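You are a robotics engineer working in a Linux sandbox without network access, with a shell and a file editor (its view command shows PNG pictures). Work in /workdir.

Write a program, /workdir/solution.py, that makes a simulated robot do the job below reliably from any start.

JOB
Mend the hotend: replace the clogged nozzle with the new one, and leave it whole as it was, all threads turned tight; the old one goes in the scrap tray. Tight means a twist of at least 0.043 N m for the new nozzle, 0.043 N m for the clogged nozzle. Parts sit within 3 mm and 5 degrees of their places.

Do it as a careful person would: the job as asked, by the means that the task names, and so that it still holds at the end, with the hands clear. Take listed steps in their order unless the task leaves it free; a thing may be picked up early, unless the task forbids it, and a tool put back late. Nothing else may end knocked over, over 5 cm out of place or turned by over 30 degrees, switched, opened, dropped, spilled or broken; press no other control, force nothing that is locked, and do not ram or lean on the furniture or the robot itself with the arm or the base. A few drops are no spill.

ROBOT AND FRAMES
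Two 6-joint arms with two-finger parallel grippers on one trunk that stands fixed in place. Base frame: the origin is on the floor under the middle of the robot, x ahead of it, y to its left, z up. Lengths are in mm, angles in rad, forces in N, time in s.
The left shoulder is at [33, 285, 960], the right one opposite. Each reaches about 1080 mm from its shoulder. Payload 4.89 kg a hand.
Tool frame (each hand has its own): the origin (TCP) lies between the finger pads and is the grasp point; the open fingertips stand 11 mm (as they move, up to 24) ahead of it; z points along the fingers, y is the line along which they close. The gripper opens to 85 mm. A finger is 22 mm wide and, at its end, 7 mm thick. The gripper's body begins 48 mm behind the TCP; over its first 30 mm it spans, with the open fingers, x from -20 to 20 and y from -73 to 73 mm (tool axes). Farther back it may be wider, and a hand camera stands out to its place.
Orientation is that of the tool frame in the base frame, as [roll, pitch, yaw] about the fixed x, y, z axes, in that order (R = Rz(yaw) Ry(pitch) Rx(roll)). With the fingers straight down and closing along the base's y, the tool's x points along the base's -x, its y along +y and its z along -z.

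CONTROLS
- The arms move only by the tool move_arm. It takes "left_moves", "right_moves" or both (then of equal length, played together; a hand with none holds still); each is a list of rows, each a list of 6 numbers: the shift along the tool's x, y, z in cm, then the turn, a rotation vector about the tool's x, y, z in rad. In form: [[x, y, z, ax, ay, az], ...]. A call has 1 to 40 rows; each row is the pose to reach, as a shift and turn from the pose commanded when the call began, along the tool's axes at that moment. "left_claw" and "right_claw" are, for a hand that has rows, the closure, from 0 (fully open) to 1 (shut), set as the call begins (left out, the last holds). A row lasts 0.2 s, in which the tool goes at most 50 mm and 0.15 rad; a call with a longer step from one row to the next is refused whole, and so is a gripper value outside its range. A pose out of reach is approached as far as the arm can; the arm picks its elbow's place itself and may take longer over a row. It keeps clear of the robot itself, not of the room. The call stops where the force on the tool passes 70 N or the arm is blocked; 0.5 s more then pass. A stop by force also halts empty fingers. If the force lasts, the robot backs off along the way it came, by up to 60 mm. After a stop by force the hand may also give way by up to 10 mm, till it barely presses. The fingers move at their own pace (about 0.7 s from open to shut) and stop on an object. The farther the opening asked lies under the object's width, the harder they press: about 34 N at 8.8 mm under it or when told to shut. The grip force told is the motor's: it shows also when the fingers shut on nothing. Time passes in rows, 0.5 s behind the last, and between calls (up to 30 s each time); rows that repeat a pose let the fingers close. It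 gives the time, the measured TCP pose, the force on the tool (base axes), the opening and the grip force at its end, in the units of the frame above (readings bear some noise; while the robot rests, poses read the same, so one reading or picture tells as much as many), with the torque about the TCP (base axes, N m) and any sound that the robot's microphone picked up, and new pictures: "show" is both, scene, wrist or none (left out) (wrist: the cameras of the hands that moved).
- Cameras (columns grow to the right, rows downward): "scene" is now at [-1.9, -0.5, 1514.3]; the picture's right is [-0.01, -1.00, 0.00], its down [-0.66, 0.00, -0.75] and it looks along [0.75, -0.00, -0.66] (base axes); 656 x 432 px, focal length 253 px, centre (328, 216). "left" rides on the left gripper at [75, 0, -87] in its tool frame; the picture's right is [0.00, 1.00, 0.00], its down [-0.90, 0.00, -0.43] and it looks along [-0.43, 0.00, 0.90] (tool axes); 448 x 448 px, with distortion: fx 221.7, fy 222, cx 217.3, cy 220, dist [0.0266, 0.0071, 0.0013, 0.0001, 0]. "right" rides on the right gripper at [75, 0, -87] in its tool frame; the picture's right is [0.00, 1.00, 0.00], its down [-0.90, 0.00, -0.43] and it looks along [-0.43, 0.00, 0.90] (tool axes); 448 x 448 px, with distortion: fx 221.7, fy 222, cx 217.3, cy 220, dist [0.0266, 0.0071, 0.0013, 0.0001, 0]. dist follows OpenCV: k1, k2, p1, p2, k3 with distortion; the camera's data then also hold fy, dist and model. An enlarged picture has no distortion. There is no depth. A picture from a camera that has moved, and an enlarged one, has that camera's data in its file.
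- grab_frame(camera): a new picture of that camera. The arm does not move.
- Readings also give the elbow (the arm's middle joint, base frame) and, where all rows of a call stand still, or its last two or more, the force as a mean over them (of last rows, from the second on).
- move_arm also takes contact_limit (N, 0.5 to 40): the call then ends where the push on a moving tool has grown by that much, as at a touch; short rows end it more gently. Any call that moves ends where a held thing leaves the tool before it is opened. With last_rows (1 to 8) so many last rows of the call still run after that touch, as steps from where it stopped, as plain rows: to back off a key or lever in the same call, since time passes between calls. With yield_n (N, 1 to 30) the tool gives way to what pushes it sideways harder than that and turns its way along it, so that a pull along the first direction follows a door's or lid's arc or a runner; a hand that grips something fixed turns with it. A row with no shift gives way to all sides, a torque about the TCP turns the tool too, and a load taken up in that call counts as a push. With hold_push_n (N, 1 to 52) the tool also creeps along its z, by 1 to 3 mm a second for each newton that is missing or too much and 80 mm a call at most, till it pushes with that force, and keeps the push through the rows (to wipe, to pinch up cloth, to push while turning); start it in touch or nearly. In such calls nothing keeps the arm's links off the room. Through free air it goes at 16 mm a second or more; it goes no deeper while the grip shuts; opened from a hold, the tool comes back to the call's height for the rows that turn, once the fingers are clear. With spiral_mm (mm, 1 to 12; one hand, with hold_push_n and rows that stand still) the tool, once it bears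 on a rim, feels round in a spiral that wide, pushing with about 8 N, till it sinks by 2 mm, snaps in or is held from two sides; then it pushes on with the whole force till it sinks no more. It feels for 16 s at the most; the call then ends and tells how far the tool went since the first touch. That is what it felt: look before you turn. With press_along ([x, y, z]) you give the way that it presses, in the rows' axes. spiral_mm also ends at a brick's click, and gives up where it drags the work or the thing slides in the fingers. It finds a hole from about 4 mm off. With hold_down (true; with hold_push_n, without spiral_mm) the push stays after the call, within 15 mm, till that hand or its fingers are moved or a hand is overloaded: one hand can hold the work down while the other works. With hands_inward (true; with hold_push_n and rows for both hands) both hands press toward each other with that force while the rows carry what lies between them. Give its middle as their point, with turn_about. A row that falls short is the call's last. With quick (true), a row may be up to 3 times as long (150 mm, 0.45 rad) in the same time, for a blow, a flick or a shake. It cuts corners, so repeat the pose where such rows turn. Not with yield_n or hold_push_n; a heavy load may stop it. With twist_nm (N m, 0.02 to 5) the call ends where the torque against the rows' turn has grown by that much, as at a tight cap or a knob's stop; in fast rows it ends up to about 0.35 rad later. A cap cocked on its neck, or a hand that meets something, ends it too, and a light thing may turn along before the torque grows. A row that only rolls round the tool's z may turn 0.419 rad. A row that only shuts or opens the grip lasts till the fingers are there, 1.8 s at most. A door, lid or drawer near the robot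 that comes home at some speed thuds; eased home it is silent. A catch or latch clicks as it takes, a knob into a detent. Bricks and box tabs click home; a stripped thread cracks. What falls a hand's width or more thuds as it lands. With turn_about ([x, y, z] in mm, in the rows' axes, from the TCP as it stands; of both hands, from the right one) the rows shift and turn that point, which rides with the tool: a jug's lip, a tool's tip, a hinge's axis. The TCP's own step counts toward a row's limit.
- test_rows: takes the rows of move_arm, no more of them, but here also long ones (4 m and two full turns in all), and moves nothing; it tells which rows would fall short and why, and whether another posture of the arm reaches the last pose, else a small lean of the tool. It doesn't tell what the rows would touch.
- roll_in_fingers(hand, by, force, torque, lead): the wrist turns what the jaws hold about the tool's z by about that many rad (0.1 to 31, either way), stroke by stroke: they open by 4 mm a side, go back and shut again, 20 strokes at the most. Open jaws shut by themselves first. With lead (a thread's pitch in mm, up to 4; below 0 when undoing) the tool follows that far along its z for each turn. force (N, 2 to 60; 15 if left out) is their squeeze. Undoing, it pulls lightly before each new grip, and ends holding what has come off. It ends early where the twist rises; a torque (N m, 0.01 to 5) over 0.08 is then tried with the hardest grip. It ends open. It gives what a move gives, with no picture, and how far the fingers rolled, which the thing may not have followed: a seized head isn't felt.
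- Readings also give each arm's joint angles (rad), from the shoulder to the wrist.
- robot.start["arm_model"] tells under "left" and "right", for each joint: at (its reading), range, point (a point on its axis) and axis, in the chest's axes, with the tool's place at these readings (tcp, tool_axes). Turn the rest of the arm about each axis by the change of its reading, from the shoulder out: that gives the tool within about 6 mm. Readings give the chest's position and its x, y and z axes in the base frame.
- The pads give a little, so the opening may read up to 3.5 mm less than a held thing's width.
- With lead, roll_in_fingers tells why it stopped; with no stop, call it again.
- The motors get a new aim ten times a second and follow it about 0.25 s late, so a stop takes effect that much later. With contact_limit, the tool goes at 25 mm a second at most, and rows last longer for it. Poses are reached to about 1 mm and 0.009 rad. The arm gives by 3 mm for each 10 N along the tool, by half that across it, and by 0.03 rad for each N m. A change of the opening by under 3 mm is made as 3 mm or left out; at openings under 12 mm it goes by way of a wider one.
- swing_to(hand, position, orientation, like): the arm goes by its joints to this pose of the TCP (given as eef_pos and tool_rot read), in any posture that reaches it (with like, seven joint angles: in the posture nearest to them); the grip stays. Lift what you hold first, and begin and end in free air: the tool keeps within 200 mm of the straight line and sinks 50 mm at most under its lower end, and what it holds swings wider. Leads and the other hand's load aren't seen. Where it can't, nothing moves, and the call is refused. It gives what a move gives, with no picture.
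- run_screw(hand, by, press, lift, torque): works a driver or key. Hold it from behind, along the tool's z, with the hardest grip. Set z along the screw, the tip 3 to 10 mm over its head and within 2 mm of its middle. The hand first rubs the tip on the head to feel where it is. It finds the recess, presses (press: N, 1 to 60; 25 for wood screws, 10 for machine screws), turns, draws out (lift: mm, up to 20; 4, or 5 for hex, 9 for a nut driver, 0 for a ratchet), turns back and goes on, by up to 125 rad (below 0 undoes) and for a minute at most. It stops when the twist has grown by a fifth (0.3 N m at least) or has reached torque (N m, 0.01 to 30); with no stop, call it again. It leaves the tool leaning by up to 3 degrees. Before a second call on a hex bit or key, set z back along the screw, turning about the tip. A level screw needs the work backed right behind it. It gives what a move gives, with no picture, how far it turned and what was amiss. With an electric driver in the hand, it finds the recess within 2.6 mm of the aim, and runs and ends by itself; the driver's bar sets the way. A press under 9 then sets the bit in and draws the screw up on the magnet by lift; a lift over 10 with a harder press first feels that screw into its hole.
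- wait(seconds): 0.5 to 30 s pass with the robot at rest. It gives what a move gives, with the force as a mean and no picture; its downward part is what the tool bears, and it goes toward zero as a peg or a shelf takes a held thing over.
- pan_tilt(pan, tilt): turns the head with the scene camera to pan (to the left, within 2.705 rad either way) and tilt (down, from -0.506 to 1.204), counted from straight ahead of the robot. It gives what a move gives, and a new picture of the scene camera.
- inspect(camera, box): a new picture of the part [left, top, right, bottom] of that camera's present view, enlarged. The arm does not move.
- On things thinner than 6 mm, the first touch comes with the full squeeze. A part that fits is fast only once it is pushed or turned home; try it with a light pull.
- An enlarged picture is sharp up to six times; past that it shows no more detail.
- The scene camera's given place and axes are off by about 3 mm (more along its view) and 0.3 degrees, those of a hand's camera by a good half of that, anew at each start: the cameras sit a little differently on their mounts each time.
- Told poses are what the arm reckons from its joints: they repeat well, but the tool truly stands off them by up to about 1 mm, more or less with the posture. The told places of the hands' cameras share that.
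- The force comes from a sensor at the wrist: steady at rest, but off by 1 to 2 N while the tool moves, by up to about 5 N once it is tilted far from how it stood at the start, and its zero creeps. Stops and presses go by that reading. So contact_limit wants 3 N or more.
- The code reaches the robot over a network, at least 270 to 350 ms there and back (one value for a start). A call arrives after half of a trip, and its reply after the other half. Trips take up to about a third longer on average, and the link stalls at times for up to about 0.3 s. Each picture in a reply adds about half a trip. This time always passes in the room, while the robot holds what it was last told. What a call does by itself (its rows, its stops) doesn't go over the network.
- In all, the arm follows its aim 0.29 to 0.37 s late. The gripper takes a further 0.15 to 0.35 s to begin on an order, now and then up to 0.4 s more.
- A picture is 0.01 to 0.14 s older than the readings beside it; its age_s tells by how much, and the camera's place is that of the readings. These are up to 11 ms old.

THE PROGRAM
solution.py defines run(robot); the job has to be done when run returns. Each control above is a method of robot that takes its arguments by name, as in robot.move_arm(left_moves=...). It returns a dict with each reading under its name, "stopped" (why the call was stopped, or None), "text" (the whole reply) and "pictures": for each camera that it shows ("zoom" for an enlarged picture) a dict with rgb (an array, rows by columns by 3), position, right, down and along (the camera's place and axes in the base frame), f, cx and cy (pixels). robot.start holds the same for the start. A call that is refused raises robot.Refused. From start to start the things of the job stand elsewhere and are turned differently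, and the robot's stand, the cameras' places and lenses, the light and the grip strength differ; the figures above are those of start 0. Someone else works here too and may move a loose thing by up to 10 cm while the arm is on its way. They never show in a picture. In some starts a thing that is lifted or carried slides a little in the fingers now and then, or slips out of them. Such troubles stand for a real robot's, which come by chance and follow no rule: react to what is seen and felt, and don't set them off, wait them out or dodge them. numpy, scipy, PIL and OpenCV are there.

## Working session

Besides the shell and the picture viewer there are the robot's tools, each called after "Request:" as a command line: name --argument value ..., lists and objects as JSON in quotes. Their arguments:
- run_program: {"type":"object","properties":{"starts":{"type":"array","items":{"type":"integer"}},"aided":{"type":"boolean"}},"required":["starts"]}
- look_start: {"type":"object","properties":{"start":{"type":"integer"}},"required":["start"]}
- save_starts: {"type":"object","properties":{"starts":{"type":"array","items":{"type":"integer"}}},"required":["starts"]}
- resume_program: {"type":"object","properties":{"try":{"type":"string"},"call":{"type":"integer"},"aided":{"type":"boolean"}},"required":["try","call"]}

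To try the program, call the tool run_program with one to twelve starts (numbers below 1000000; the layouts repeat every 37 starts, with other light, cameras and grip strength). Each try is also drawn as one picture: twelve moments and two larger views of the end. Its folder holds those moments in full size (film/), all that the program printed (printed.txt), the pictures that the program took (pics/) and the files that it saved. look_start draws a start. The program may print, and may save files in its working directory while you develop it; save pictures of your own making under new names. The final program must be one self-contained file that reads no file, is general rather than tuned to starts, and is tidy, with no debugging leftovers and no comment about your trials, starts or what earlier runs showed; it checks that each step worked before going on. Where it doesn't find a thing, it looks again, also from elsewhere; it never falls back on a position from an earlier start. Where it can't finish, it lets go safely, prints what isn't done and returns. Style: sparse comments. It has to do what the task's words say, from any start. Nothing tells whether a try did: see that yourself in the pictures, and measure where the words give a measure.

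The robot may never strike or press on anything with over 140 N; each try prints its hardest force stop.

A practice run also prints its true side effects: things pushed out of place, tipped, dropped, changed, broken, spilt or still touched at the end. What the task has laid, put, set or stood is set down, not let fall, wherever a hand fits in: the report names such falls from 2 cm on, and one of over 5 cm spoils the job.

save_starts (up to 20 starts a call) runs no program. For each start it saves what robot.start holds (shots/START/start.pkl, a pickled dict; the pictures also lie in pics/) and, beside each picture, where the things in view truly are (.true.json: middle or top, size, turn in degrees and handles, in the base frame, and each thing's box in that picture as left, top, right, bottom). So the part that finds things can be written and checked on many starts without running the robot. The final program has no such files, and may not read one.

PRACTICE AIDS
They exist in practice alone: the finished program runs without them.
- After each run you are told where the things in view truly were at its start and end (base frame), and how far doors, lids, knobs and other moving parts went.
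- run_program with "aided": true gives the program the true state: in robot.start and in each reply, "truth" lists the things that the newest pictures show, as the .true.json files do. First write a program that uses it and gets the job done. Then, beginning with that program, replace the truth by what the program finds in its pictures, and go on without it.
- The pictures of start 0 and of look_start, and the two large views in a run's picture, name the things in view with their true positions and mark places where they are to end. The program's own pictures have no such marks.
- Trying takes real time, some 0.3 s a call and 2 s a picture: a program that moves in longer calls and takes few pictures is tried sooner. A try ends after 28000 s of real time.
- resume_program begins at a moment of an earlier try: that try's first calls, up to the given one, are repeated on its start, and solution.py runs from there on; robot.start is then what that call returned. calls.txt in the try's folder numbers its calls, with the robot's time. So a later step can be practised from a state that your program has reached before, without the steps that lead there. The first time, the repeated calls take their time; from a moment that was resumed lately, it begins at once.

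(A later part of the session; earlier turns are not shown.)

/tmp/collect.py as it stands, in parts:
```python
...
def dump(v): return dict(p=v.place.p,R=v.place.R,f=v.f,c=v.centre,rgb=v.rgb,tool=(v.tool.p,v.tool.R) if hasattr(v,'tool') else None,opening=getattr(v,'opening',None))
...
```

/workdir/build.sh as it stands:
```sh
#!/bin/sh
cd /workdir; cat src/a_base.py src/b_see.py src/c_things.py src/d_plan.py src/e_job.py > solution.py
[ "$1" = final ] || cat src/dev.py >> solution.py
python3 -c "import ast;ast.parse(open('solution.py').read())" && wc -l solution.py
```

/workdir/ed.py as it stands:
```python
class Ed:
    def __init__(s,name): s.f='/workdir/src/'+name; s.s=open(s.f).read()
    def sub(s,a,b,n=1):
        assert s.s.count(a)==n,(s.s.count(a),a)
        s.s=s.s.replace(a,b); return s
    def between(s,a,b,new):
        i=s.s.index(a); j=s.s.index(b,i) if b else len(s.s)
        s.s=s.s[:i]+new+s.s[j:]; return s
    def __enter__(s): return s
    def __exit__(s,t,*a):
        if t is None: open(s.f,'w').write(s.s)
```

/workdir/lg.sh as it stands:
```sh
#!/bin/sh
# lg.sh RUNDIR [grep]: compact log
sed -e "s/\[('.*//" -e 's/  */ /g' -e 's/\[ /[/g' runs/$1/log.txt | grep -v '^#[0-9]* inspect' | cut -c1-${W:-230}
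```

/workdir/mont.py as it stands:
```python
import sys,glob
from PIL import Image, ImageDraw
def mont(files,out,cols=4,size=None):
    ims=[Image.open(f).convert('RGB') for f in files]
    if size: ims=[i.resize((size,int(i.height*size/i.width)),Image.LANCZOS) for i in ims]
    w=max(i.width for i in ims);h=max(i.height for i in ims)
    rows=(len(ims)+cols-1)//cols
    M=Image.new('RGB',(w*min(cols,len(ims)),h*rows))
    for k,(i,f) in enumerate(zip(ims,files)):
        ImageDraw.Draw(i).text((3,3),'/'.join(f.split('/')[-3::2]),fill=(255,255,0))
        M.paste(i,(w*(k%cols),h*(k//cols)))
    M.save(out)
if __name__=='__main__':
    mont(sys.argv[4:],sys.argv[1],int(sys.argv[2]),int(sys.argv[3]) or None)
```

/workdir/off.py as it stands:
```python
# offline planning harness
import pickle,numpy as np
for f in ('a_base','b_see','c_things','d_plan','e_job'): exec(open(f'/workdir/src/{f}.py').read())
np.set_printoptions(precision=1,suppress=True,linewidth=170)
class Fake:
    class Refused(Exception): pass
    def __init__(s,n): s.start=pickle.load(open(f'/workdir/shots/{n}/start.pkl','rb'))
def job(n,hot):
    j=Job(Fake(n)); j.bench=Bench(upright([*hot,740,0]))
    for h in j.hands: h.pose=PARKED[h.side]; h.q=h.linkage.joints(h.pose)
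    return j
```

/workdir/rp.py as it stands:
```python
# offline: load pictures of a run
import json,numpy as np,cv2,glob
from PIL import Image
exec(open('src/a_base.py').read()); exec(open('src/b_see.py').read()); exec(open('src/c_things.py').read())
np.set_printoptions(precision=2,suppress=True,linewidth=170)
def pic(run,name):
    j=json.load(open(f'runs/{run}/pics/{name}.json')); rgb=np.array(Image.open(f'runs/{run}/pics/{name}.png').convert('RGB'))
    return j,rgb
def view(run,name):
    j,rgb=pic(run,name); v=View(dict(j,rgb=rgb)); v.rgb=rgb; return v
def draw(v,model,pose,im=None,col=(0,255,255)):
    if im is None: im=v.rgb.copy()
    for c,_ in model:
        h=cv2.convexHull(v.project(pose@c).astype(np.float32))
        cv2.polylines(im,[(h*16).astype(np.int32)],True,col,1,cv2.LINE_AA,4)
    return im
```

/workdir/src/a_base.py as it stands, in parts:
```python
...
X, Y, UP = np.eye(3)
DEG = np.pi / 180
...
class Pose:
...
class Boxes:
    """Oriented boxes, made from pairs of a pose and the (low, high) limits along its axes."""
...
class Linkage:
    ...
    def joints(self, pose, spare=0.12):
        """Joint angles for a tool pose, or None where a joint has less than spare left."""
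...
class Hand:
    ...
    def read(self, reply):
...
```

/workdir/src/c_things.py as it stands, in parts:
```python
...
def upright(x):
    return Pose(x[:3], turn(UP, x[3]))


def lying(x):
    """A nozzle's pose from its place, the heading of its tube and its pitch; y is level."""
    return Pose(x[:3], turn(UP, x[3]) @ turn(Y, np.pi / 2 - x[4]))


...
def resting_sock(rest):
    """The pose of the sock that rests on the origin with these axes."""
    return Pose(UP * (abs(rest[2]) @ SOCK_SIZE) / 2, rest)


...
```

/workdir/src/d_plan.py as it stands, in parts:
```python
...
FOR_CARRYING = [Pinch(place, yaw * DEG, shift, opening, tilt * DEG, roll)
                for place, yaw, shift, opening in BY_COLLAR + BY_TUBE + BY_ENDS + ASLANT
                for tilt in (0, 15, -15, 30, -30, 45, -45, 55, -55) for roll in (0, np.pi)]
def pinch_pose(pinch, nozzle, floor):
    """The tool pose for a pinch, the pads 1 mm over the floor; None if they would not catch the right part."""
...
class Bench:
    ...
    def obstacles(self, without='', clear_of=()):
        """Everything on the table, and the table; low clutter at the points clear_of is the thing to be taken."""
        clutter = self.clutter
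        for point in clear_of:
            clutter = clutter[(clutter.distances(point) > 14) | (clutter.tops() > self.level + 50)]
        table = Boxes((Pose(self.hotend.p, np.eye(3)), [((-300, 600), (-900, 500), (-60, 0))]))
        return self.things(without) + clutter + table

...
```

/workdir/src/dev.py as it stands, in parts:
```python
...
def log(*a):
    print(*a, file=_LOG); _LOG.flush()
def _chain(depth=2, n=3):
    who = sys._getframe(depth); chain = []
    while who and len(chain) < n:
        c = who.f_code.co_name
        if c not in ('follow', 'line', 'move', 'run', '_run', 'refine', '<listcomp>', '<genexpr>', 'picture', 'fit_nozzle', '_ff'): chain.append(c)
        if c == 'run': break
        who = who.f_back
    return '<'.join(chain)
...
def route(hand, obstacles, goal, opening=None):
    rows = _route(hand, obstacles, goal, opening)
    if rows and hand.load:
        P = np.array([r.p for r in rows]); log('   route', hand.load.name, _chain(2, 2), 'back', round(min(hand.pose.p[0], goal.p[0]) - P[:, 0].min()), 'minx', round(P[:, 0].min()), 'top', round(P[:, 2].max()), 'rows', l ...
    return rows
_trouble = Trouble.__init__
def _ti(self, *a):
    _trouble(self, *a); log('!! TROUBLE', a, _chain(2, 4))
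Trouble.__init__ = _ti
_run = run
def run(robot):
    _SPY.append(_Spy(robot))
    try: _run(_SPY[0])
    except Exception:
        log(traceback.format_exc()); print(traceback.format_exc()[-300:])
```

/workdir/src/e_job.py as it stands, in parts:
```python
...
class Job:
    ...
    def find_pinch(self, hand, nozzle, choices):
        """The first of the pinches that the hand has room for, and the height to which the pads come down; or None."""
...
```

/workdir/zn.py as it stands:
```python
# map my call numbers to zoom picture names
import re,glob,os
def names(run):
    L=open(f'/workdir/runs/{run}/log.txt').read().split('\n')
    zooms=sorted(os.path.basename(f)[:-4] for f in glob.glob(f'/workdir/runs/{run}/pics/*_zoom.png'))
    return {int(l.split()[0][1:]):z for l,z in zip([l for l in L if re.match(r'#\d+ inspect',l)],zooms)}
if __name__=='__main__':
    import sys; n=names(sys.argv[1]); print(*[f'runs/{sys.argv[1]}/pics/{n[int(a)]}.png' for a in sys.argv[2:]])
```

Request:
run_program --starts '[112,124,126,132,138,147,113,127]'

```text
start 112: the program ran to its end; ended at 562 s after 118 calls; force stops 0; side effects: none; picture: runs/028_start112/film.png
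truly, at the start (base frame, mm): new nozzle middle [1006.0, 69.0, 746.0], turned 155.0 degrees; silicone sock middle [823.0, -152.0, 811.0], turned -90.0 degrees; scrap top [953.0, -292.0, 744.0], turned -114.0 degrees; bearing pack middle [783.0, -402.0, 748.0], turned -6.0 degrees; brown mailer left inner wall middle [784.0, -500.0, 741.0], turned to 0.0 degrees (shut 90.0, open 0.0); brown mailer left front ear middle [704.0, -574.0, 741.0], turned to -0.0 degrees (shut 90.0, open 0.0); brown mailer left wall top middle [784.0, -532.0, 741.0], turned to 0.0 degrees (shut 90.0, open 0.0); brown mailer left outer wall middle [784.0, -564.0, 741.0], turned to -0.0 degrees (shut 90.0, open 0.0)
truly, at the end (base frame, mm): new nozzle middle [823.0, -152.0, 807.0], turned -160.0 degrees; silicone sock middle [823.0, -152.0, 811.0], turned -90.0 degrees; clogged nozzle middle [941.0, -297.0, 751.0], turned 115.0 degrees; scrap top [953.0, -292.0, 744.0], turned -114.0 degrees; brown mailer left front ear middle [704.0, -574.0, 741.0], turned to -0.0 degrees (shut 90.0, open 0.0); brown mailer front wall middle [703.0, -682.0, 741.0], turned to 0.0 degrees (shut 90.0, open 0.0); brown mailer left outer wall middle [784.0, -564.0, 741.0], turned to -0.0 degrees (shut 90.0, open 0.0); brown mailer left wall top middle [784.0, -532.0, 741.0], turned to 0.0 degrees (shut 90.0, open 0.0); brown mailer left inner wall middle [784.0, -500.0, 741.0], turned to 0.0 degrees (shut 90.0, open 0.0); brown mailer right front ear middle [704.0, -790.0, 741.0], turned to -0.0 degrees (shut 90.0, open 0.0); brown mailer middle [784.0, -682.0, 741.0], turned -90.0 degrees; bearing pack middle [783.0, -402.0, 748.0], turned -6.0 degrees
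truly, parts that move: brown mailer left inner wall turns from 90 (shut) to 0 (open) degrees: 0 at the start, 0 to 0 on the way, 0 at the end; brown mailer left front ear turns from 90 (shut) to 0 (open) degrees: -0 at the start, -0 to -0 on the way, -0 at the end; brown mailer left wall top turns from 90 (shut) to 0 (open) degrees: 0 at the start, 0 to 0 on the way, 0 at the end; brown mailer left outer wall turns from 90 (shut) to 0 (open) degrees: -0 at the start, -0 to -0 on the way, -0 at the end; brown mailer front wall turns from 90 (shut) to 0 (open) degrees: 0 at the start, 0 to 0 on the way, 0 at the end; brown mailer right front ear turns from 90 (shut) to 0 (open) degrees: -0 at the start, -0 to -0 on the way, -0 at the end; brown mailer left back ear turns from 90 (shut) to 0 (open) degrees: 0 at the start, 0 to 0 on the way, 0 at the end; brown mailer left lid wing turns from 90 (shut) to 0 (open) degrees: 0 at the start, 0 to 0 on the way, 0 at the end
The hotend is mended.

start 124: the program ran to its end; ended at 543 s after 122 calls; force stops 0; side effects: none; picture: runs/028_start124/film.png
truly, at the start (base frame, mm): new nozzle middle [786.0, -46.0, 747.0], turned -136.0 degrees; silicone sock middle [823.0, -52.0, 811.0], turned -90.0 degrees; scrap top [937.0, 81.0, 744.0], turned 156.0 degrees; bearing pack middle [783.0, -302.0, 748.0], turned -6.0 degrees; brown mailer left front ear middle [704.0, -474.0, 741.0], turned to -0.0 degrees (shut 90.0, open 0.0); brown mailer left inner wall middle [784.0, -400.0, 741.0], turned to 0.0 degrees (shut 90.0, open 0.0); brown mailer left wall top middle [784.0, -432.0, 741.0], turned to 0.0 degrees (shut 90.0, open 0.0); brown mailer left outer wall middle [784.0, -464.0, 741.0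], turned to -0.0 degrees (shut 90.0, open 0.0); brown mailer front wall middle [703.0, -582.0, 741.0], turned to 0.0 degrees (shut 90.0, open 0.0); brown mailer left back ear middle [864.0, -474.0, 741.0], turned to 0.0 degrees (shut 90.0, open 0.0); brown mailer middle [784.0, -582.0, 741.0], turned -90.0 degrees
truly, at the end (base frame, mm): new nozzle middle [823.0, -52.0, 807.0], turned -110.0 degrees; silicone sock middle [823.0, -52.0, 811.0], turned -90.0 degrees; scrap top [937.0, 81.0, 744.0], turned 156.0 degrees; brown mailer front wall middle [703.0, -582.0, 741.0], turned to 0.0 degrees (shut 90.0, open 0.0); brown mailer left front ear middle [704.0, -474.0, 741.0], turned to -0.0 degrees (shut 90.0, open 0.0); brown mailer right front ear middle [704.0, -690.0, 741.0], turned to -0.0 degrees (shut 90.0, open 0.0); brown mailer middle [784.0, -582.0, 741.0], turned -90.0 degrees; brown mailer left outer wall middle [784.0, -464.0, 741.0], turned to -0.0 degrees (shut 90.0, open 0.0); brown mailer right outer wall middle [784.0, -700.0, 741.0], turned to -0.0 degrees (shut 90.0, open 0.0); brown mailer left wall top middle [784.0, -432.0, 741.0], turned to 0.0 degrees (shut 90.0, open 0.0); brown mailer right wall top middle [784.0, -732.0, 741.0], turned to 0.0 degrees (shut 90.0, open 0.0); brown mailer left inner wall middle [784.0, -400.0, 741.0], turned to 0.0 degrees (shut 90.0, open 0.0)
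truly, parts that move: brown mailer left front ear turns from 90 (shut) to 0 (open) degrees: -0 at the start, -0 to -0 on the way, -0 at the end; brown mailer left inner wall turns from 90 (shut) to 0 (open) degrees: 0 at the start, 0 to 0 on the way, 0 at the end; brown mailer left wall top turns from 90 (shut) to 0 (open) degrees: 0 at the start, 0 to 0 on the way, 0 at the end; brown mailer left outer wall turns from 90 (shut) to 0 (open) degrees: -0 at the start, -0 to -0 on the way, -0 at the end; brown mailer front wall turns from 90 (shut) to 0 (open) degrees: 0 at the start, 0 to 0 on the way, 0 at the end; brown mailer left back ear turns from 90 (shut) to 0 (open) degrees: 0 at the start, 0 to 0 on the way, 0 at the end; brown mailer right front ear turns from 90 (shut) to 0 (open) degrees: -0 at the start, -0 to -0 on the way, -0 at the end; brown mailer right outer wall turns from 90 (shut) to 0 (open) degrees: -0 at the start, -0 to -0 on the way, -0 at the end
The hotend is mended.

start 126: the program ran to its end; ended at 545 s after 119 calls; force stops 0; side effects: none; picture: runs/028_start126/film.png
truly, at the start (base frame, mm): silicone sock middle [823.0, -152.0, 811.0], turned -90.0 degrees; scrap top [888.0, -360.0, 744.0], turned -77.0 degrees; brown mailer left front ear middle [704.0, -574.0, 741.0], turned to -0.0 degrees (shut 90.0, open 0.0); brown mailer left wall top middle [784.0, -532.0, 741.0], turned to 0.0 degrees (shut 90.0, open 0.0); brown mailer left inner wall middle [784.0, -500.0, 741.0], turned to 0.0 degrees (shut 90.0, open 0.0); brown mailer left outer wall middle [784.0, -564.0, 741.0], turned to -0.0 degrees (shut 90.0, open 0.0); brown mailer front wall middle [703.0, -682.0, 741.0], turned to 0.0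 degrees (shut 90.0, open 0.0); bearing pack middle [783.0, -402.0, 748.0], turned -6.0 degrees; brown mailer middle [784.0, -682.0, 741.0], turned -90.0 degrees; brown mailer left back ear middle [864.0, -574.0, 741.0], turned to 0.0 degrees (shut 90.0, open 0.0); brown mailer right front ear middle [704.0, -790.0, 741.0], turned to -0.0 degrees (shut 90.0, open 0.0)
truly, at the end (base frame, mm): new nozzle middle [823.0, -152.0, 807.0], turned -95.0 degrees; silicone sock middle [823.0, -152.0, 811.0], turned -90.0 degrees; clogged nozzle middle [879.0, -359.0, 751.0], turned 124.0 degrees; scrap top [888.0, -360.0, 744.0], turned -77.0 degrees; brown mailer left front ear middle [704.0, -574.0, 741.0], turned to -0.0 degrees (shut 90.0, open 0.0); brown mailer front wall middle [703.0, -682.0, 741.0], turned to 0.0 degrees (shut 90.0, open 0.0); brown mailer left outer wall middle [784.0, -564.0, 741.0], turned to -0.0 degrees (shut 90.0, open 0.0); brown mailer left wall top middle [784.0, -532.0, 741.0], turned to 0.0 degrees (shut 90.0, open 0.0); brown mailer left inner wall middle [784.0, -500.0, 741.0], turned to 0.0 degrees (shut 90.0, open 0.0); brown mailer right front ear middle [704.0, -790.0, 741.0], turned to -0.0 degrees (shut 90.0, open 0.0); brown mailer middle [784.0, -682.0, 741.0], turned -90.0 degrees; bearing pack middle [783.0, -402.0, 748.0], turned -6.0 degrees
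truly, parts that move: brown mailer left front ear turns from 90 (shut) to 0 (open) degrees: -0 at the start, -0 to -0 on the way, -0 at the end; brown mailer left wall top turns from 90 (shut) to 0 (open) degrees: 0 at the start, 0 to 0 on the way, 0 at the end; brown mailer left inner wall turns from 90 (shut) to 0 (open) degrees: 0 at the start, 0 to 0 on the way, 0 at the end; brown mailer left outer wall turns from 90 (shut) to 0 (open) degrees: -0 at the start, -0 to -0 on the way, -0 at the end; brown mailer front wall turns from 90 (shut) to 0 (open) degrees: 0 at the start, 0 to 0 on the way, 0 at the end; brown mailer left back ear turns from 90 (shut) to 0 (open) degrees: 0 at the start, 0 to 0 on the way, 0 at the end; brown mailer right front ear turns from 90 (shut) to 0 (open) degrees: -0 at the start, -0 to -0 on the way, -0 at the end; brown mailer left lid wing turns from 90 (shut) to 0 (open) degrees: 0 at the start, 0 to 0 on the way, 0 at the end
The hotend is mended.

start 132: the program ran to its end; ended at 653 s after 148 calls; force stops 0; side effects: none; picture: runs/028_start132/film.png
truly, at the start (base frame, mm): new nozzle middle [911.0, -85.0, 746.0], turned 57.0 degrees; silicone sock middle [823.0, -102.0, 811.0], turned -90.0 degrees; scrap top [924.0, 44.0, 744.0], turned 158.0 degrees; bearing pack middle [783.0, -352.0, 748.0], turned -6.0 degrees; brown mailer left inner wall middle [784.0, -450.0, 741.0], turned to 0.0 degrees (shut 90.0, open 0.0); brown mailer left front ear middle [704.0, -524.0, 741.0], turned to -0.0 degrees (shut 90.0, open 0.0); brown mailer left wall top middle [784.0, -482.0, 741.0], turned to 0.0 degrees (shut 90.0, open 0.0)
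truly, at the end (base frame, mm): new nozzle middle [823.0, -102.0, 807.0], turned -98.0 degrees; silicone sock middle [823.0, -102.0, 811.0], turned 90.0 degrees; scrap top [924.0, 44.0, 744.0], turned 158.0 degrees; brown mailer left front ear middle [704.0, -524.0, 741.0], turned to -0.0 degrees (shut 90.0, open 0.0); brown mailer front wall middle [703.0, -632.0, 741.0], turned to 0.0 degrees (shut 90.0, open 0.0); brown mailer right front ear middle [704.0, -740.0, 741.0], turned to -0.0 degrees (shut 90.0, open 0.0); brown mailer left outer wall middle [784.0, -514.0, 741.0], turned to -0.0 degrees (shut 90.0, open 0.0); brown mailer middle [784.0, -632.0, 741.0], turned -90.0 degrees; brown mailer left wall top middle [784.0, -482.0, 741.0], turned to 0.0 degrees (shut 90.0, open 0.0); brown mailer left inner wall middle [784.0, -450.0, 741.0], turned to 0.0 degrees (shut 90.0, open 0.0)
truly, parts that move: brown mailer left inner wall turns from 90 (shut) to 0 (open) degrees: 0 at the start, 0 to 0 on the way, 0 at the end; brown mailer left front ear turns from 90 (shut) to 0 (open) degrees: -0 at the start, -0 to -0 on the way, -0 at the end; brown mailer left wall top turns from 90 (shut) to 0 (open) degrees: 0 at the start, 0 to 0 on the way, 0 at the end; brown mailer front wall turns from 90 (shut) to 0 (open) degrees: 0 at the start, 0 to 0 on the way, 0 at the end; brown mailer right front ear turns from 90 (shut) to 0 (open) degrees: -0 at the start, -0 to -0 on the way, -0 at the end; brown mailer left outer wall turns from 90 (shut) to 0 (open) degrees: -0 at the start, -0 to -0 on the way, -0 at the end; brown mailer right outer wall turns from 90 (shut) to 0 (open) degrees: -0 at the start, -0 to -0 on the way, -0 at the end; brown mailer left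 back ear turns from 90 (shut) to 0 (open) degrees: 0 at the start, 0 to 0 on the way, 0 at the end
take_sock_off: the right arm stopped: stopped in row 11 (right hand): the held thing left the tool; the commanded pose is now the measured one
The hotend is mended.

start 138: the program ran to its end; ended at 341 s after 84 calls; force stops 0; side effects: none; picture: runs/028_start138/film.png
truly, at the start (base frame, mm): new nozzle middle [850.0, -68.0, 751.0], turned -101.0 degrees; silicone sock middle [823.0, -52.0, 811.0], turned -90.0 degrees; scrap top [938.0, -133.0, 744.0], turned -107.0 degrees; bearing pack middle [783.0, -302.0, 748.0], turned -6.0 degrees; brown mailer left inner wall middle [784.0, -400.0, 741.0], turned to 0.0 degrees (shut 90.0, open 0.0); brown mailer left front ear middle [704.0, -474.0, 741.0], turned to -0.0 degrees (shut 90.0, open 0.0); brown mailer left wall top middle [784.0, -432.0, 741.0], turned to 0.0 degrees (shut 90.0, open 0.0); brown mailer left outer wall middle [784.0, -464.0, 741.0], turned to -0.0 degrees (shut 90.0, open 0.0); brown mailer left back ear middle [864.0, -474.0, 741.0], turned to 0.0 degrees (shut 90.0, open 0.0); brown mailer front wall middle [703.0, -582.0, 741.0], turned to 0.0 degrees (shut 90.0, open 0.0); brown mailer middle [784.0, -582.0, 741.0], turned -90.0 degrees; brown mailer back wall middle [866.0, -582.0, 741.0], turned to -0.0 degrees (shut 90.0, open 0.0); brown mailer left lid wing middle [946.0, -484.0, 741.0], turned to 0.0 degrees (shut 90.0, open 0.0)
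truly, at the end (base frame, mm): new nozzle middle [850.0, -68.0, 751.0], turned -101.0 degrees; silicone sock middle [745.0, -167.0, 750.0], turned -90.0 degrees; scrap top [938.0, -133.0, 744.0], turned -107.0 degrees; brown mailer front wall middle [703.0, -582.0, 741.0], turned to 0.0 degrees (shut 90.0, open 0.0); brown mailer left front ear middle [704.0, -474.0, 741.0], turned to -0.0 degrees (shut 90.0, open 0.0); brown mailer right front ear middle [704.0, -690.0, 741.0], turned to -0.0 degrees (shut 90.0, open 0.0); brown mailer middle [784.0, -582.0, 741.0], turned -90.0 degrees; brown mailer left outer wall middle [784.0, -464.0, 741.0], turned to -0.0 degrees (shut 90.0, open 0.0); brown mailer right outer wall middle [784.0, -700.0, 741.0], turned to -0.0 degrees (shut 90.0, open 0.0); brown mailer left wall top middle [784.0, -432.0, 741.0], turned to 0.0 degrees (shut 90.0, open 0.0); brown mailer left inner wall middle [784.0, -400.0, 741.0], turned to 0.0 degrees (shut 90.0, open 0.0)
truly, parts that move: brown mailer left inner wall turns from 90 (shut) to 0 (open) degrees: 0 at the start, 0 to 0 on the way, 0 at the end; brown mailer left front ear turns from 90 (shut) to 0 (open) degrees: -0 at the start, -0 to -0 on the way, -0 at the end; brown mailer left wall top turns from 90 (shut) to 0 (open) degrees: 0 at the start, 0 to 0 on the way, 0 at the end; brown mailer left outer wall turns from 90 (shut) to 0 (open) degrees: -0 at the start, -0 to -0 on the way, -0 at the end; brown mailer left back ear turns from 90 (shut) to 0 (open) degrees: 0 at the start, 0 to 0 on the way, 0 at the end; brown mailer front wall turns from 90 (shut) to 0 (open) degrees: 0 at the start, 0 to 0 on the way, 0 at the end; brown mailer back wall turns from 90 (shut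) to 0 (open) degrees: -0 at the start, -0 to -0 on the way, -0 at the end; brown mailer left lid wing turns from 90 (shut) to 0 (open) degrees: 0 at the start, 0 to 0 on the way, 0 at the end
fit_new: no free way for the right arm
fit_new: no free way for the right arm
fit_new: no free way for the right arm
fit_new: no free way for the right arm
fit_new: no free way for the right arm
fit_new: no free way for the right arm
Not done: screw the new nozzle in tight; put the sock back on

start 147: the program ran to its end; ended at 342 s after 83 calls; force stops 0; side effects: none; picture: runs/028_start147/film.png
truly, at the start (base frame, mm): new nozzle middle [851.0, -27.0, 751.0], turned 108.0 degrees; silicone sock middle [823.0, -52.0, 811.0], turned -90.0 degrees; scrap top [928.0, -155.0, 744.0], turned -64.0 degrees; bearing pack middle [783.0, -302.0, 748.0], turned -6.0 degrees; brown mailer left front ear middle [704.0, -474.0, 741.0], turned to -0.0 degrees (shut 90.0, open 0.0); brown mailer left inner wall middle [784.0, -400.0, 741.0], turned to 0.0 degrees (shut 90.0, open 0.0); brown mailer left wall top middle [784.0, -432.0, 741.0], turned to 0.0 degrees (shut 90.0, open 0.0); brown mailer left outer wall middle [784.0, -464.0, 741.0], turned to -0.0 degrees (shut 90.0, open 0.0)
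truly, at the end (base frame, mm): new nozzle middle [851.0, -27.0, 751.0], turned 108.0 degrees; silicone sock middle [745.0, -168.0, 750.0], turned -90.0 degrees; scrap top [928.0, -155.0, 744.0], turned -64.0 degrees; brown mailer front wall middle [703.0, -582.0, 741.0], turned to 0.0 degrees (shut 90.0, open 0.0); brown mailer left front ear middle [704.0, -474.0, 741.0], turned to -0.0 degrees (shut 90.0, open 0.0); brown mailer right front ear middle [704.0, -690.0, 741.0], turned to -0.0 degrees (shut 90.0, open 0.0); brown mailer middle [784.0, -582.0, 741.0], turned -90.0 degrees; brown mailer left outer wall middle [784.0, -464.0, 741.0], turned to -0.0 degrees (shut 90.0, open 0.0); brown mailer right outer wall middle [784.0, -700.0, 741.0], turned to -0.0 degrees (shut 90.0, open 0.0); brown mailer left wall top middle [784.0, -432.0, 741.0], turned to 0.0 degrees (shut 90.0, open 0.0); brown mailer right wall top middle [784.0, -732.0, 741.0], turned to 0.0 degrees (shut 90.0, open 0.0); brown mailer left inner wall middle [784.0, -400.0, 741.0], turned to 0.0 degrees (shut 90.0, open 0.0)
truly, parts that move: brown mailer left front ear turns from 90 (shut) to 0 (open) degrees: -0 at the start, -0 to -0 on the way, -0 at the end; brown mailer left inner wall turns from 90 (shut) to 0 (open) degrees: 0 at the start, 0 to 0 on the way, 0 at the end; brown mailer left wall top turns from 90 (shut) to 0 (open) degrees: 0 at the start, 0 to 0 on the way, 0 at the end; brown mailer left outer wall turns from 90 (shut) to 0 (open) degrees: -0 at the start, -0 to -0 on the way, -0 at the end; brown mailer front wall turns from 90 (shut) to 0 (open) degrees: 0 at the start, 0 to 0 on the way, 0 at the end; brown mailer right front ear turns from 90 (shut) to 0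 (open) degrees: -0 at the start, -0 to -0 on the way, -0 at the end; brown mailer right outer wall turns from 90 (shut) to 0 (open) degrees: -0 at the start, -0 to -0 on the way, -0 at the end; brown mailer right wall top turns from 90 (shut) to 0 (open) degrees: 0 at the start, 0 to 0 on the way, 0 at the end
fit_new: the fingers have no room at the new nozzle
fit_new: the fingers have no room at the new nozzle
fit_new: the fingers have no room at the new nozzle
fit_new: the fingers have no room at the new nozzle
fit_new: the fingers have no room at the new nozzle
fit_new: the fingers have no room at the new nozzle
Not done: screw the new nozzle in tight; put the sock back on

start 113: the program ran to its end; ended at 556 s after 118 calls; force stops 0; side effects: none; picture: runs/028_start113/film.png
truly, at the start (base frame, mm): new nozzle middle [900.0, 158.0, 746.0], turned 111.0 degrees; silicone sock middle [823.0, -52.0, 811.0], turned -90.0 degrees; scrap top [906.0, -3.0, 744.0], turned 103.0 degrees; bearing pack middle [783.0, -302.0, 748.0], turned -6.0 degrees
truly, at the end (base frame, mm): new nozzle middle [823.0, -52.0, 807.0], turned -88.0 degrees; silicone sock middle [823.0, -52.0, 811.0], turned -90.0 degrees; clogged nozzle middle [908.0, -21.0, 750.0], turned -48.0 degrees; scrap top [906.0, -3.0, 744.0], turned 103.0 degrees; brown mailer front wall middle [703.0, -582.0, 741.0], turned to 0.0 degrees (shut 90.0, open 0.0); brown mailer left front ear middle [704.0, -474.0, 741.0], turned to -0.0 degrees (shut 90.0, open 0.0); brown mailer right front ear middle [704.0, -690.0, 741.0], turned to -0.0 degrees (shut 90.0, open 0.0); brown mailer middle [784.0, -582.0, 741.0], turned -90.0 degrees; brown mailer left outer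 wall middle [784.0, -464.0, 741.0], turned to -0.0 degrees (shut 90.0, open 0.0); brown mailer right outer wall middle [784.0, -700.0, 741.0], turned to -0.0 degrees (shut 90.0, open 0.0); brown mailer left wall top middle [784.0, -432.0, 741.0], turned to 0.0 degrees (shut 90.0, open 0.0); brown mailer right wall top middle [784.0, -732.0, 741.0], turned to 0.0 degrees (shut 90.0, open 0.0); brown mailer left inner wall middle [784.0, -400.0, 741.0], turned to 0.0 degrees (shut 90.0, open 0.0)
truly, parts that move: brown mailer front wall turns from 90 (shut) to 0 (open) degrees: 0 at the start, 0 to 0 on the way, 0 at the end; brown mailer left front ear turns from 90 (shut) to 0 (open) degrees: -0 at the start, -0 to -0 on the way, -0 at the end; brown mailer right front ear turns from 90 (shut) to 0 (open) degrees: -0 at the start, -0 to -0 on the way, -0 at the end; brown mailer left outer wall turns from 90 (shut) to 0 (open) degrees: -0 at the start, -0 to -0 on the way, -0 at the end; brown mailer right outer wall turns from 90 (shut) to 0 (open) degrees: -0 at the start, -0 to -0 on the way, -0 at the end; brown mailer left wall top turns from 90 (shut) to 0 (open) degrees: 0 at the start, 0 to 0 on the way, 0 at the end; brown mailer right wall top turns from 90 (shut) to 0 (open) degrees: 0 at the start, 0 to 0 on the way, 0 at the end; brown mailer left inner wall turns from 90 (shut) to 0 (open) degrees: 0 at the start, 0 to 0 on the way, 0 at the end
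The hotend is mended.

start 127: the program ran to its end; ended at 523 s after 119 calls; force stops 0; side effects: none; picture: runs/028_start127/film.png
truly, at the start (base frame, mm): new nozzle middle [929.0, 8.0, 746.0], turned -146.0 degrees; silicone sock middle [823.0, -52.0, 811.0], turned -90.0 degrees; clogged nozzle middle [823.0, -52.0, 807.0], turned -90.0 degrees; scrap top [865.0, -179.0, 744.0], turned -75.0 degrees; bearing pack middle [783.0, -302.0, 748.0], turned -6.0 degrees; brown mailer left front ear middle [704.0, -474.0, 741.0], turned to -0.0 degrees (shut 90.0, open 0.0); brown mailer left inner wall middle [784.0, -400.0, 741.0], turned to 0.0 degrees (shut 90.0, open 0.0); brown mailer left wall top middle [784.0, -432.0, 741.0], turned to 0.0 degrees (shut 90.0, open 0.0); brown mailer left outer wall middle [784.0, -464.0, 741.0], turned to -0.0 degrees (shut 90.0, open 0.0)
truly, at the end (base frame, mm): new nozzle middle [823.0, -52.0, 807.0], turned -112.0 degrees; silicone sock middle [823.0, -52.0, 811.0], turned -90.0 degrees; clogged nozzle middle [859.0, -184.0, 751.0], turned 126.0 degrees; scrap top [865.0, -179.0, 744.0], turned -75.0 degrees; brown mailer front wall middle [703.0, -582.0, 741.0], turned to 0.0 degrees (shut 90.0, open 0.0); brown mailer left front ear middle [704.0, -474.0, 741.0], turned to -0.0 degrees (shut 90.0, open 0.0); brown mailer right front ear middle [704.0, -690.0, 741.0], turned to -0.0 degrees (shut 90.0, open 0.0); brown mailer middle [784.0, -582.0, 741.0], turned -90.0 degrees; brown mailer left outer wall middle [784.0, -464.0, 741.0], turned to -0.0 degrees (shut 90.0, open 0.0); brown mailer right outer wall middle [784.0, -700.0, 741.0], turned to -0.0 degrees (shut 90.0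, open 0.0); brown mailer left wall top middle [784.0, -432.0, 741.0], turned to 0.0 degrees (shut 90.0, open 0.0); brown mailer right wall top middle [784.0, -732.0, 741.0], turned to 0.0 degrees (shut 90.0, open 0.0); brown mailer left inner wall middle [784.0, -400.0, 741.0], turned to 0.0 degrees (shut 90.0, open 0.0)
truly, parts that move: brown mailer left front ear turns from 90 (shut) to 0 (open) degrees: -0 at the start, -0 to -0 on the way, -0 at the end; brown mailer left inner wall turns from 90 (shut) to 0 (open) degrees: 0 at the start, 0 to 0 on the way, 0 at the end; brown mailer left wall top turns from 90 (shut) to 0 (open) degrees: 0 at the start, 0 to 0 on the way, 0 at the end; brown mailer left outer wall turns from 90 (shut) to 0 (open) degrees: -0 at the start, -0 to -0 on the way, -0 at the end; brown mailer front wall turns from 90 (shut) to 0 (open) degrees: 0 at the start, 0 to 0 on the way, 0 at the end; brown mailer right front ear turns from 90 (shut) to 0 (open) degrees: -0 at the start, -0 to -0 on the way, -0 at the end; brown mailer right outer wall turns from 90 (shut) to 0 (open) degrees: -0 at the start, -0 to -0 on the way, -0 at the end; brown mailer right wall top turns from 90 (shut) to 0 (open) degrees: 0 at the start, 0 to 0 on the way, 0 at the end
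The hotend is mended.
```

```bash
cd /workdir; for s in 138 147; do echo == $s; W=170 ./lg.sh 028_start$s | sed -n '/spot_nozzle<fetch_new/,$p' | head -24; done; ls runs | grep -E 'start(27|36|13)$'; grep -h " route " runs/028_*/log.txt | sed 's/  */ /g' | awk '{print $2,$3,$5,$7,$9}' | sort | column -c 200
```

```text
== 138
#50 251 R face<spot_nozzle<fetch_new [849.8 -82.8 854.5] F [-0.8 -0.9 0.8] tz -0.02 o 60.5 0.0 
 fit nozzle_near<spot_nozzle [51] [854.1 -60.2 751.5] moved [-1.7 0.1 -0.1] turn 2.5 share 0.98
 fit nozzle_near<spot_nozzle [51] [854.1 -60.2 751.5] moved [-0. -0. -0.1] turn 1.9 share 0.98
!! TROUBLE ('no free way for the right arm',) travel<pinch<take_any_way<fetch_new
#52 wait recover<attempt 
#53 257 R face<spot_nozzle<fetch_new [847.4 -87.8 859.7] F [-1. 0.3 -0.2] tz -0.06 o 60.5 0.2 
 fit nozzle_near<spot_nozzle [54] [854.3 -60.1 751.5] moved [-1.6 0.1 -0. ] turn 3.0 share 0.98
 fit nozzle_near<spot_nozzle [54] [854.3 -60.1 751.5] moved [0. 0. -0.] turn 2.6 share 0.98
!! TROUBLE ('no free way for the right arm',) travel<pinch<take_any_way<fetch_new
#55 wait recover<attempt 
#56 267 R travel<park<survey [481.4 -570.8 1021.2] F [0.4 0.1 0. ] tz 0.0 o 60.5 0.0 
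#57 grab_frame scene scene_views<survey<attempt 
#59 273 L face<overview<survey [800.1 78.6 977.5] F [-0.4 0.3 -0.4] tz 0.02 o 85.0 0.0 
#61 278 L travel<park<survey [479.9 450. 1020.8] F [0.2 -0.3 -0.2] tz 0.0 o 85.0 0.2 
#62 284 R face<overview<survey [820.9 -175.3 984. ] F [-0.4 -0.3 0. ] tz 0.0 o 60.5 0.1 
 fit find_tray<chart [58, 60, 63] [936.8 -131.5 740. ] moved [-2.1 0.9 -0. ] turn 1.5 share 0.68
#64 288 R face<spot_nozzle<fetch_new [827.7 -49.4 859.5] F [-0.4 0.1 -0.5] tz 0.01 o 60.5 0.0 
 fit nozzle_near<spot_nozzle [65] [854.5 -60.9 751.4] moved [0.1 -0.6 -0.1] turn 2.4 share 0.96
 fit nozzle_near<spot_nozzle [65] [854.5 -60.9 751.4] moved [0. 0. -0.1] turn 1.3 share 0.96
!! TROUBLE ('no free way for the right arm',) travel<pinch<take_any_way<fetch_new
#66 wait recover<attempt 
#67 293 R face<spot_nozzle<fetch_new [828.5 -48.9 859.7] F [-0.7 0.1 -0.6] tz 0.02 o 60.5 0.1 
 fit nozzle_near<spot_nozzle [68] [854.4 -60.9 751.4] moved [0.1 -0.7 -0.2] turn 2.3 share 0.96
 fit nozzle_near<spot_nozzle [68] [854.4 -60.9 751.4] moved [0. 0. -0.2] turn 1.3 share 0.96
== 147
#49 246 R face<spot_nozzle<fetch_new [848.6 -69. 854.6] F [0.6 -0.9 -0.1] tz 0.04 o 60.4 0.1 
 fit nozzle_near<spot_nozzle [50] [855. -34.9 751.7] moved [0.4 -0.6 -0.1] turn 3.8 share 0.96
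 fit nozzle_near<spot_nozzle [50] [855. -34.9 751.7] moved [-0. 0. -0.1] turn 2.8 share 0.96
!! TROUBLE ('the fingers have no room at the new nozzle',) take_any_way<fetch_new<insert<fit_new
#51 wait recover<attempt 
#52 253 R face<spot_nozzle<fetch_new [850. -63.1 860.6] F [0.6 -1.1 -0.9] tz 0.04 o 60.4 0.1 
 fit nozzle_near<spot_nozzle [53] [854.7 -34.9 751.6] moved [0.4 -0.5 -0.2] turn 4.0 share 0.97
 fit nozzle_near<spot_nozzle [53] [854.7 -34.9 751.6] moved [0. 0. -0.2] turn 3.1 share 0.97
!! TROUBLE ('the fingers have no room at the new nozzle',) take_any_way<fetch_new<insert<fit_new
#54 wait recover<attempt 
#55 264 R travel<park<survey [480.5 -569.6 1021. ] F [0.4 -0.1 -0.4] tz 0.02 o 60.4 0.0 
#56 grab_frame scene scene_views<survey<attempt 
#58 270 L face<overview<survey [800.8 80.8 977.7] F [0. 0.1 0.1] tz -0.03 o 85.2 0.0 
#60 276 L travel<park<survey [480.5 450.4 1020.6] F [0.6 -0.2 0.3] tz -0.01 o 85.2 0.1 
#61 281 R face<overview<survey [820.9 -177.3 983.3] F [-0.1 -0.7 -0.1] tz 0.06 o 60.4 0.2 
 fit find_tray<chart [57, 59, 62] [928. -156. 740.3] moved [0. 0.9 -0. ] turn 0.8 share 0.76
#63 286 R face<spot_nozzle<fetch_new [827.1 -25.1 860.4] F [-0.5 -0.8 0.9] tz 0.11 o 60.4 0.0 
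 fit nozzle_near<spot_nozzle [64] [854.2 -35.2 751.6] moved [0.3 -0.5 -0.2] turn 3.8 share 0.96
 fit nozzle_near<spot_nozzle [64] [854.2 -35.2 751.6] moved [-0. 0. -0.2] turn 1.9 share 0.96
!! TROUBLE ('the fingers have no room at the new nozzle',) take_any_way<fetch_new<insert<fit_new
#65 wait recover<attempt 
#66 292 R face<spot_nozzle<fetch_new [827.1 -25.4 860.5] F [-0.4 -1. 0. ] tz 0.11 o 60.4 0.0 
 fit nozzle_near<spot_nozzle [67] [854.2 -35.2 751.6] moved [0.3 -0.5 -0.1] turn 3.6 share 0.96
 fit nozzle_near<spot_nozzle [67] [854.2 -35.3 751.6] moved [0. -0. -0.2] turn 2.0 share 0.96
008_start13
008_start27
008_start36
016_start13
016_start27
016_start36
019_start13
020_start13
020_start27
020_start36
021_start13
021_start27
022_start13
022_start27
027_start13bash: column: command not found
```

```bash
cd /workdir; ls runs/028_start138/fit_* runs/028_start147/fit_* | tr '\n' ' '
```

```text
runs/028_start138/fit_006.jpg runs/028_start138/fit_008.jpg runs/028_start138/fit_009.jpg runs/028_start138/fit_010.jpg runs/028_start138/fit_013.jpg runs/028_start138/fit_014.jpg runs/028_start138/fit_015.jpg runs/028_start138/fit_017.jpg runs/028_start138/fit_019.jpg runs/028_start138/fit_021.jpg runs/028_start138/fit_023.jpg runs/028_start138/fit_043.jpg runs/028_start138/fit_049.jpg runs/028_start138/fit_051.jpg runs/028_start138/fit_054.jpg runs/028_start138/fit_058.jpg runs/028_start138/fit_060.jpg runs/028_start138/fit_063.jpg runs/028_start138/fit_065.jpg runs/028_start138/fit_068.jpg runs/028_start138/fit_072.jpg runs/028_start138/fit_074.jpg runs/028_start138/fit_077.jpg runs/028_start138/fit_079.jpg runs/028_start138/fit_082.jpg runs/028_start147/fit_006.jpg runs/028_start147/fit_008.jpg runs/028_start147/fit_009.jpg runs/028_start147/fit_010.jpg runs/028_start147/fit_013.jpg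 runs/028_start147/fit_014.jpg runs/028_start147/fit_015.jpg runs/028_start147/fit_017.jpg runs/028_start147/fit_019.jpg runs/028_start147/fit_021.jpg runs/028_start147/fit_023.jpg runs/028_start147/fit_042.jpg runs/028_start147/fit_048.jpg runs/028_start147/fit_050.jpg runs/028_start147/fit_053.jpg runs/028_start147/fit_057.jpg runs/028_start147/fit_059.jpg runs/028_start147/fit_062.jpg runs/028_start147/fit_064.jpg runs/028_start147/fit_067.jpg runs/028_start147/fit_071.jpg runs/028_start147/fit_073.jpg runs/028_start147/fit_076.jpg runs/028_start147/fit_078.jpg runs/028_start147/fit_081.jpg 
```

```bash
cd /workdir; python3 mont.py /tmp/m.png 2 448 runs/028_start138/fit_051.jpg runs/028_start147/fit_050.jpg; grep -h " route " runs/028_*/log.txt | sed 's/  */ /g' | awk '{print $2,$3,$5,$7,$9}' | sort | awk '$3>15' ; for r in 020_start36 022_start27; do echo == $r; tail -2 runs/$r/printed.txt; W=150 ./lg.sh $r | grep -A14 -m1 'spot_nozzle<fetch_new'; done
```

```text
clogged carry<lay_in_tray 63 760 883
== 020_start36
The hotend is mended.
#50 251 R face<spot_nozzle<fetch_new [822.4 -33.9 865.3] F [-1. -0.7 -0.8] tz -0.01 o 23.6 0.1 
 fit nozzle_near<spot_nozzle [51] [852.6 -33. 751.6] moved [0. 0.2 -0.3] turn 3.4 share 0.99
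 fit nozzle_near<spot_nozzle [51] [852.6 -33. 751.6] moved [0. -0. -0.3] turn 2.3 share 0.99
#52 261 R travel<pinch<take_any_way [842.8 -2. 862.2] F [0.4 0.1 0.2] tz -0.01 o 39.6 0.0 
#53 263 R travel<pinch<take_any_way [842.4 -2.4 810.6] F [0.3 -0.4 -0.2] tz 0.0 o 39.6 0.0 
 fit nozzle_near<pinch [54] [852.9 -33.7 751.8] moved [0.3 -0.5 -0.1] turn 3.9 share 0.94
 fit nozzle_near<pinch [54] [852.9 -33.7 751.8] moved [-0. 0. -0.1] turn 2.7 share 0.94
#55 266 R grip<pinch<take_any_way [842.5 -2.4 810.8] F [0.3 -0.3 0. ] tz 0.0 o 11.6 0.0 
#56 268 R approach<lower<pinch [843. -2.5 778.4] F [0.3 -0.4 0.2] tz 0.0 o 11.6 0.0 
#57 271 R touch<lower<pinch [843.2 -2.3 769.5] F [0.4 -0.2 0.7] tz 0.0 o 11.6 0.1 ['TOUCH'] 
#58 272 R pinch<take_any_way<fetch_new [843.3 -2.4 770.6] F [0.5 0.1 -0.2] tz -0.01 o 11.6 0.2 
#59 274 R grip<pinch<take_any_way [843.3 -2.3 770.7] F [0.2 -0.1 -0.3] tz 0.0 o 4.4 22.9 
#60 277 R shift<pinch<take_any_way [843.3 -2.1 810.7] F [0. 0. -0.7] tz -0.02 o 4.4 23.5 
#61 283 R carry<lay_out<fetch_new [733.7 -48.6 800.8] F [0.3 0.1 0.9] tz 0.0 o 4.4 23.5 
#62 286 R approach<lower<set_down [733.4 -49.7 778.5] F [0.1 -0.3 0.6] tz -0.02 o 4.4 23.2 
== 022_start27
The hotend is mended.
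#52 260 R face<spot_nozzle<fetch_new [848.5 -84.3 854.7] F [1.1 -0.7 -0.4] tz 0.09 o 23.8 0.1 
 fit nozzle_near<spot_nozzle [53] [854. -61. 751.4] moved [-1.6 0.1 -0.1] turn 2.6 share 0.98
 fit nozzle_near<spot_nozzle [53] [854. -61. 751.4] moved [-0. -0. -0.1] turn 2.3 share 0.98
#54 267 R travel<pinch<take_any_way [850.1 -67.8 808.1] F [0.2 -0.1 0.2] tz 0.04 o 45.5 0.1 
#55 268 R grip<pinch<take_any_way [850. -67.9 808.1] F [0.2 0. 0.2] tz 0.03 o 45.5 0.1 
#56 271 R approach<lower<pinch [850.9 -68.1 776.6] F [0.8 -0.3 0. ] tz 0.03 o 45.5 0.0 
#57 274 R touch<lower<pinch [850.9 -68. 766.5] F [-0.1 0.3 0.7] tz 0.02 o 45.5 0.0 ['TOUCH'] 
#58 275 R pinch<take_any_way<fetch_new [851. -67.9 767.6] F [0.4 0.5 0.3] tz 0.03 o 45.5 0.1 
#59 277 R grip<pinch<take_any_way [851. -67.8 767.9] F [0.5 0.8 0.6] tz 0.02 o 37.3 29.6 
#60 280 R shift<pinch<take_any_way [850.5 -68. 806.9] F [1. -0.3 -0.4] tz 0.02 o 37.3 28.8 
#61 287 R carry<lay_out<fetch_new [710.2 -43. 797.8] F [0.8 0.1 -0.1] tz 0.03 o 37.3 28.9 
#62 289 R approach<lower<set_down [710. -43.7 776.3] F [0.6 -0.2 0.5] tz 0.03 o 37.3 29.3 
#63 292 R touch<lower<set_down [710.1 -43.8 764.8] F [0.8 -0.4 0.4] tz 0.04 o 37.3 28.9 ['TOUCH'] 
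#64 294 R let_go<set_down<lay_out [710.1 -43.8 764.8] F [0.8 -0.4 0. ] tz 0.04 o 45.9 0.1 
#65 297 R shift<set_down<lay_out [709.9 -43.7 810.6] F [0.3 0.1 -0.8] tz 0.01 o 46.5 0.0 
```

View /tmp/m.png

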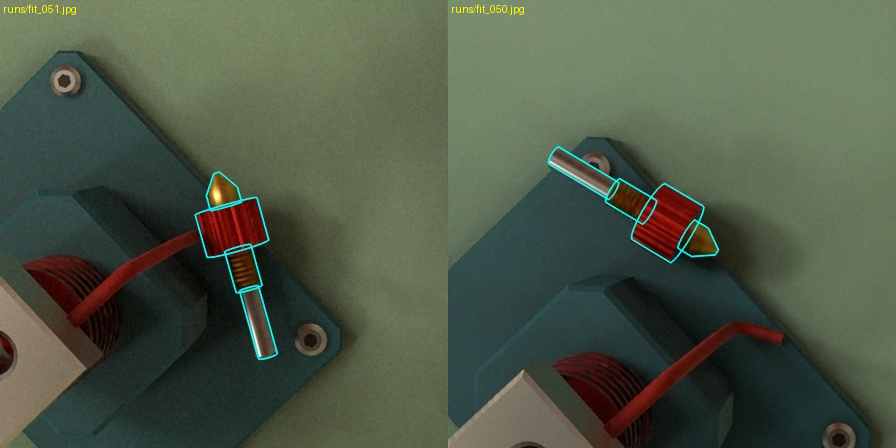

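```bash
cd /workdir; grep -E "measure_sock" runs/028_start138/log.txt runs/028_start147/log.txt | grep fit | cut -c1-140; cat > /tmp/t27.py <<'EOF'
exec(open('/workdir/off.py').read())
import time
def case(hot,sock,tray,nz):
    j=job(0,hot)
    j.bench.sock=resting_sock(np.eye(3))+np.array([*sock,740]); j.bench.seated=False
    j.bench.tray=upright([tray[0],tray[1],740,tray[2]*DEG])
    return j,lying([*nz[:3],nz[3]*DEG,0])
if __name__=='__main__':
  for j,nz in (case((823,-52),(745,-167),(938,-133,-107),(854.1,-60.2,751.5,-118)),case((823,-52),(745,-167),(928,-155,-64),(855,-34.9,751.6,112))):
    for h in j.hands:
        t=time.time(); plan=j.find_pinch(h,nz,FOR_CARRYING); print(h.side,plan,round(time.time()-t,1))
        if plan:
            g=pinch_pose(plan[0],nz,plan[1]); r=route(h,j.obstacles(h),g+UP*38,max(plan[0].opening,40)); print('  ',g.p,h.linkage.joints(g),r and len(r))
EOF
python3 /tmp/t27.py; python3 - <<'EOF'
exec(open('/workdir/rp.py').read().replace("'src/","'/workdir/src/"))
import subprocess
for run,n,g in (('028_start138',51,(854,-60,751.5)),('028_start147',50,(855,-35,751.5))):
    print(subprocess.run(['python3','/workdir/zn.py',run,str(n)],capture_output=True,text=True,cwd='/workdir').stdout)
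EOF
```

```text
runs/028_start138/log.txt:   fit measure_sock<find_bench [17] [822.7 -51.8 810.7] moved [-2.3 -0.1  0.1] turn 0.4 share 1.0
runs/028_start138/log.txt:   fit measure_sock<find_bench [19] [823.5 -50.9 811.8] moved [0.7 0.9 1. ] turn 0.1 share 0.98
runs/028_start138/log.txt:   fit measure_sock<find_bench [21] [822.5 -51.3 811.3] moved [-1.  -0.3 -0.4] turn 0.1 share 1.0
runs/028_start147/log.txt:   fit measure_sock<find_bench [17] [823.3 -52.4 811. ] moved [-2.1  0.6  0.2] turn 1.7 share 1.0
runs/028_start147/log.txt:   fit measure_sock<find_bench [19] [824.5 -51.9 811.9] moved [1.2 0.5 0.9] turn 0.1 share 1.0
runs/028_start147/log.txt:   fit measure_sock<find_bench [21] [824.1 -51.6 811.7] moved [-0.5  0.3 -0.1] turn 0.0 share 1.0
left None 0.3
right (Pinch(place=7.7, yaw=1.5707963267948966, shift=6, opening=46, tilt=-0.2617993877991494, roll=0), np.float64(745.0)) 0.1
   [860.3 -72.2 772. ] [0.2 1.3 0.3 1.4 1.4 0.7] 25
left (Pinch(place=20, yaw=0.0, shift=6, opening=12, tilt=-0.2617993877991494, roll=0), np.float64(745.0)) 0.1
   [843.3  -5.9 772. ] [0.3 1.1 0.9 2.2 1.4 2.3] 24
right (Pinch(place=20, yaw=0.0, shift=6, opening=12, tilt=-0.2617993877991494, roll=0), np.float64(745.0)) 0.1
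   [843.3  -5.9 772. ] [ 0.4  1.2  0.6  1.8  1.8 -1.5] 27
runs/028_start138/pics/067_zoom.png

runs/028_start147/pics/067_zoom.png
```

```bash
cd /workdir; python3 - <<'EOF'
from ed import Ed
with Ed('dev.py') as e:
    e.sub("    _trouble(self, *a); log('!! TROUBLE', a, _chain(2, 4))\n", """    _trouble(self, *a); log('!! TROUBLE', a, _chain(2, 4))
    j = _JOB[0]
    if j.bench and len(_JOB) < 4:
        _JOB.append(0)
        pickle.dump(_plain(dict(bench=vars(j.bench), loose=j.loose, hands=[{k: v for k, v in vars(h).items() if k in ('pose', 'q', 'opening', 'mount')} for h in j.hands])), open(f'state_{_SPY[0].n:03d}.pkl', 'wb'))
def _plain(x):
    if isinstance(x, Pose): return ('Pose', x.p, x.R)
    if isinstance(x, Boxes): return ('Boxes', x.axes, x.middle, x.half)
    if isinstance(x, dict): return {k: _plain(v) for k, v in x.items()}
    if isinstance(x, list): return [_plain(v) for v in x]
    return x
_JOB = []; _job_init = Job.__init__
def _ji(self, robot):
    _JOB.append(self); _job_init(self, robot)
Job.__init__ = _ji
""")
EOF
cat >> off.py <<'EOF'
def _un(x):
    if isinstance(x,tuple) and x and x[0]=='Pose': return Pose(x[1],x[2])
    if isinstance(x,tuple) and x and x[0]=='Boxes':
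        b=Boxes(); b.axes,b.middle,b.half=x[1:]; return b
    if isinstance(x,dict): return {k:_un(v) for k,v in x.items()}
    if isinstance(x,list): return [_un(v) for v in x]
    return x
def load(f):
    s=_un(pickle.load(open(f,'rb'))); j=job(0,(800,0)); vars(j.bench).update(s['bench']); j.loose=s['loose']
    for h,d in zip(j.hands,s['hands']): vars(h).update(d)
    return j
EOF
./build.sh
```

```text
1582 solution.py
```

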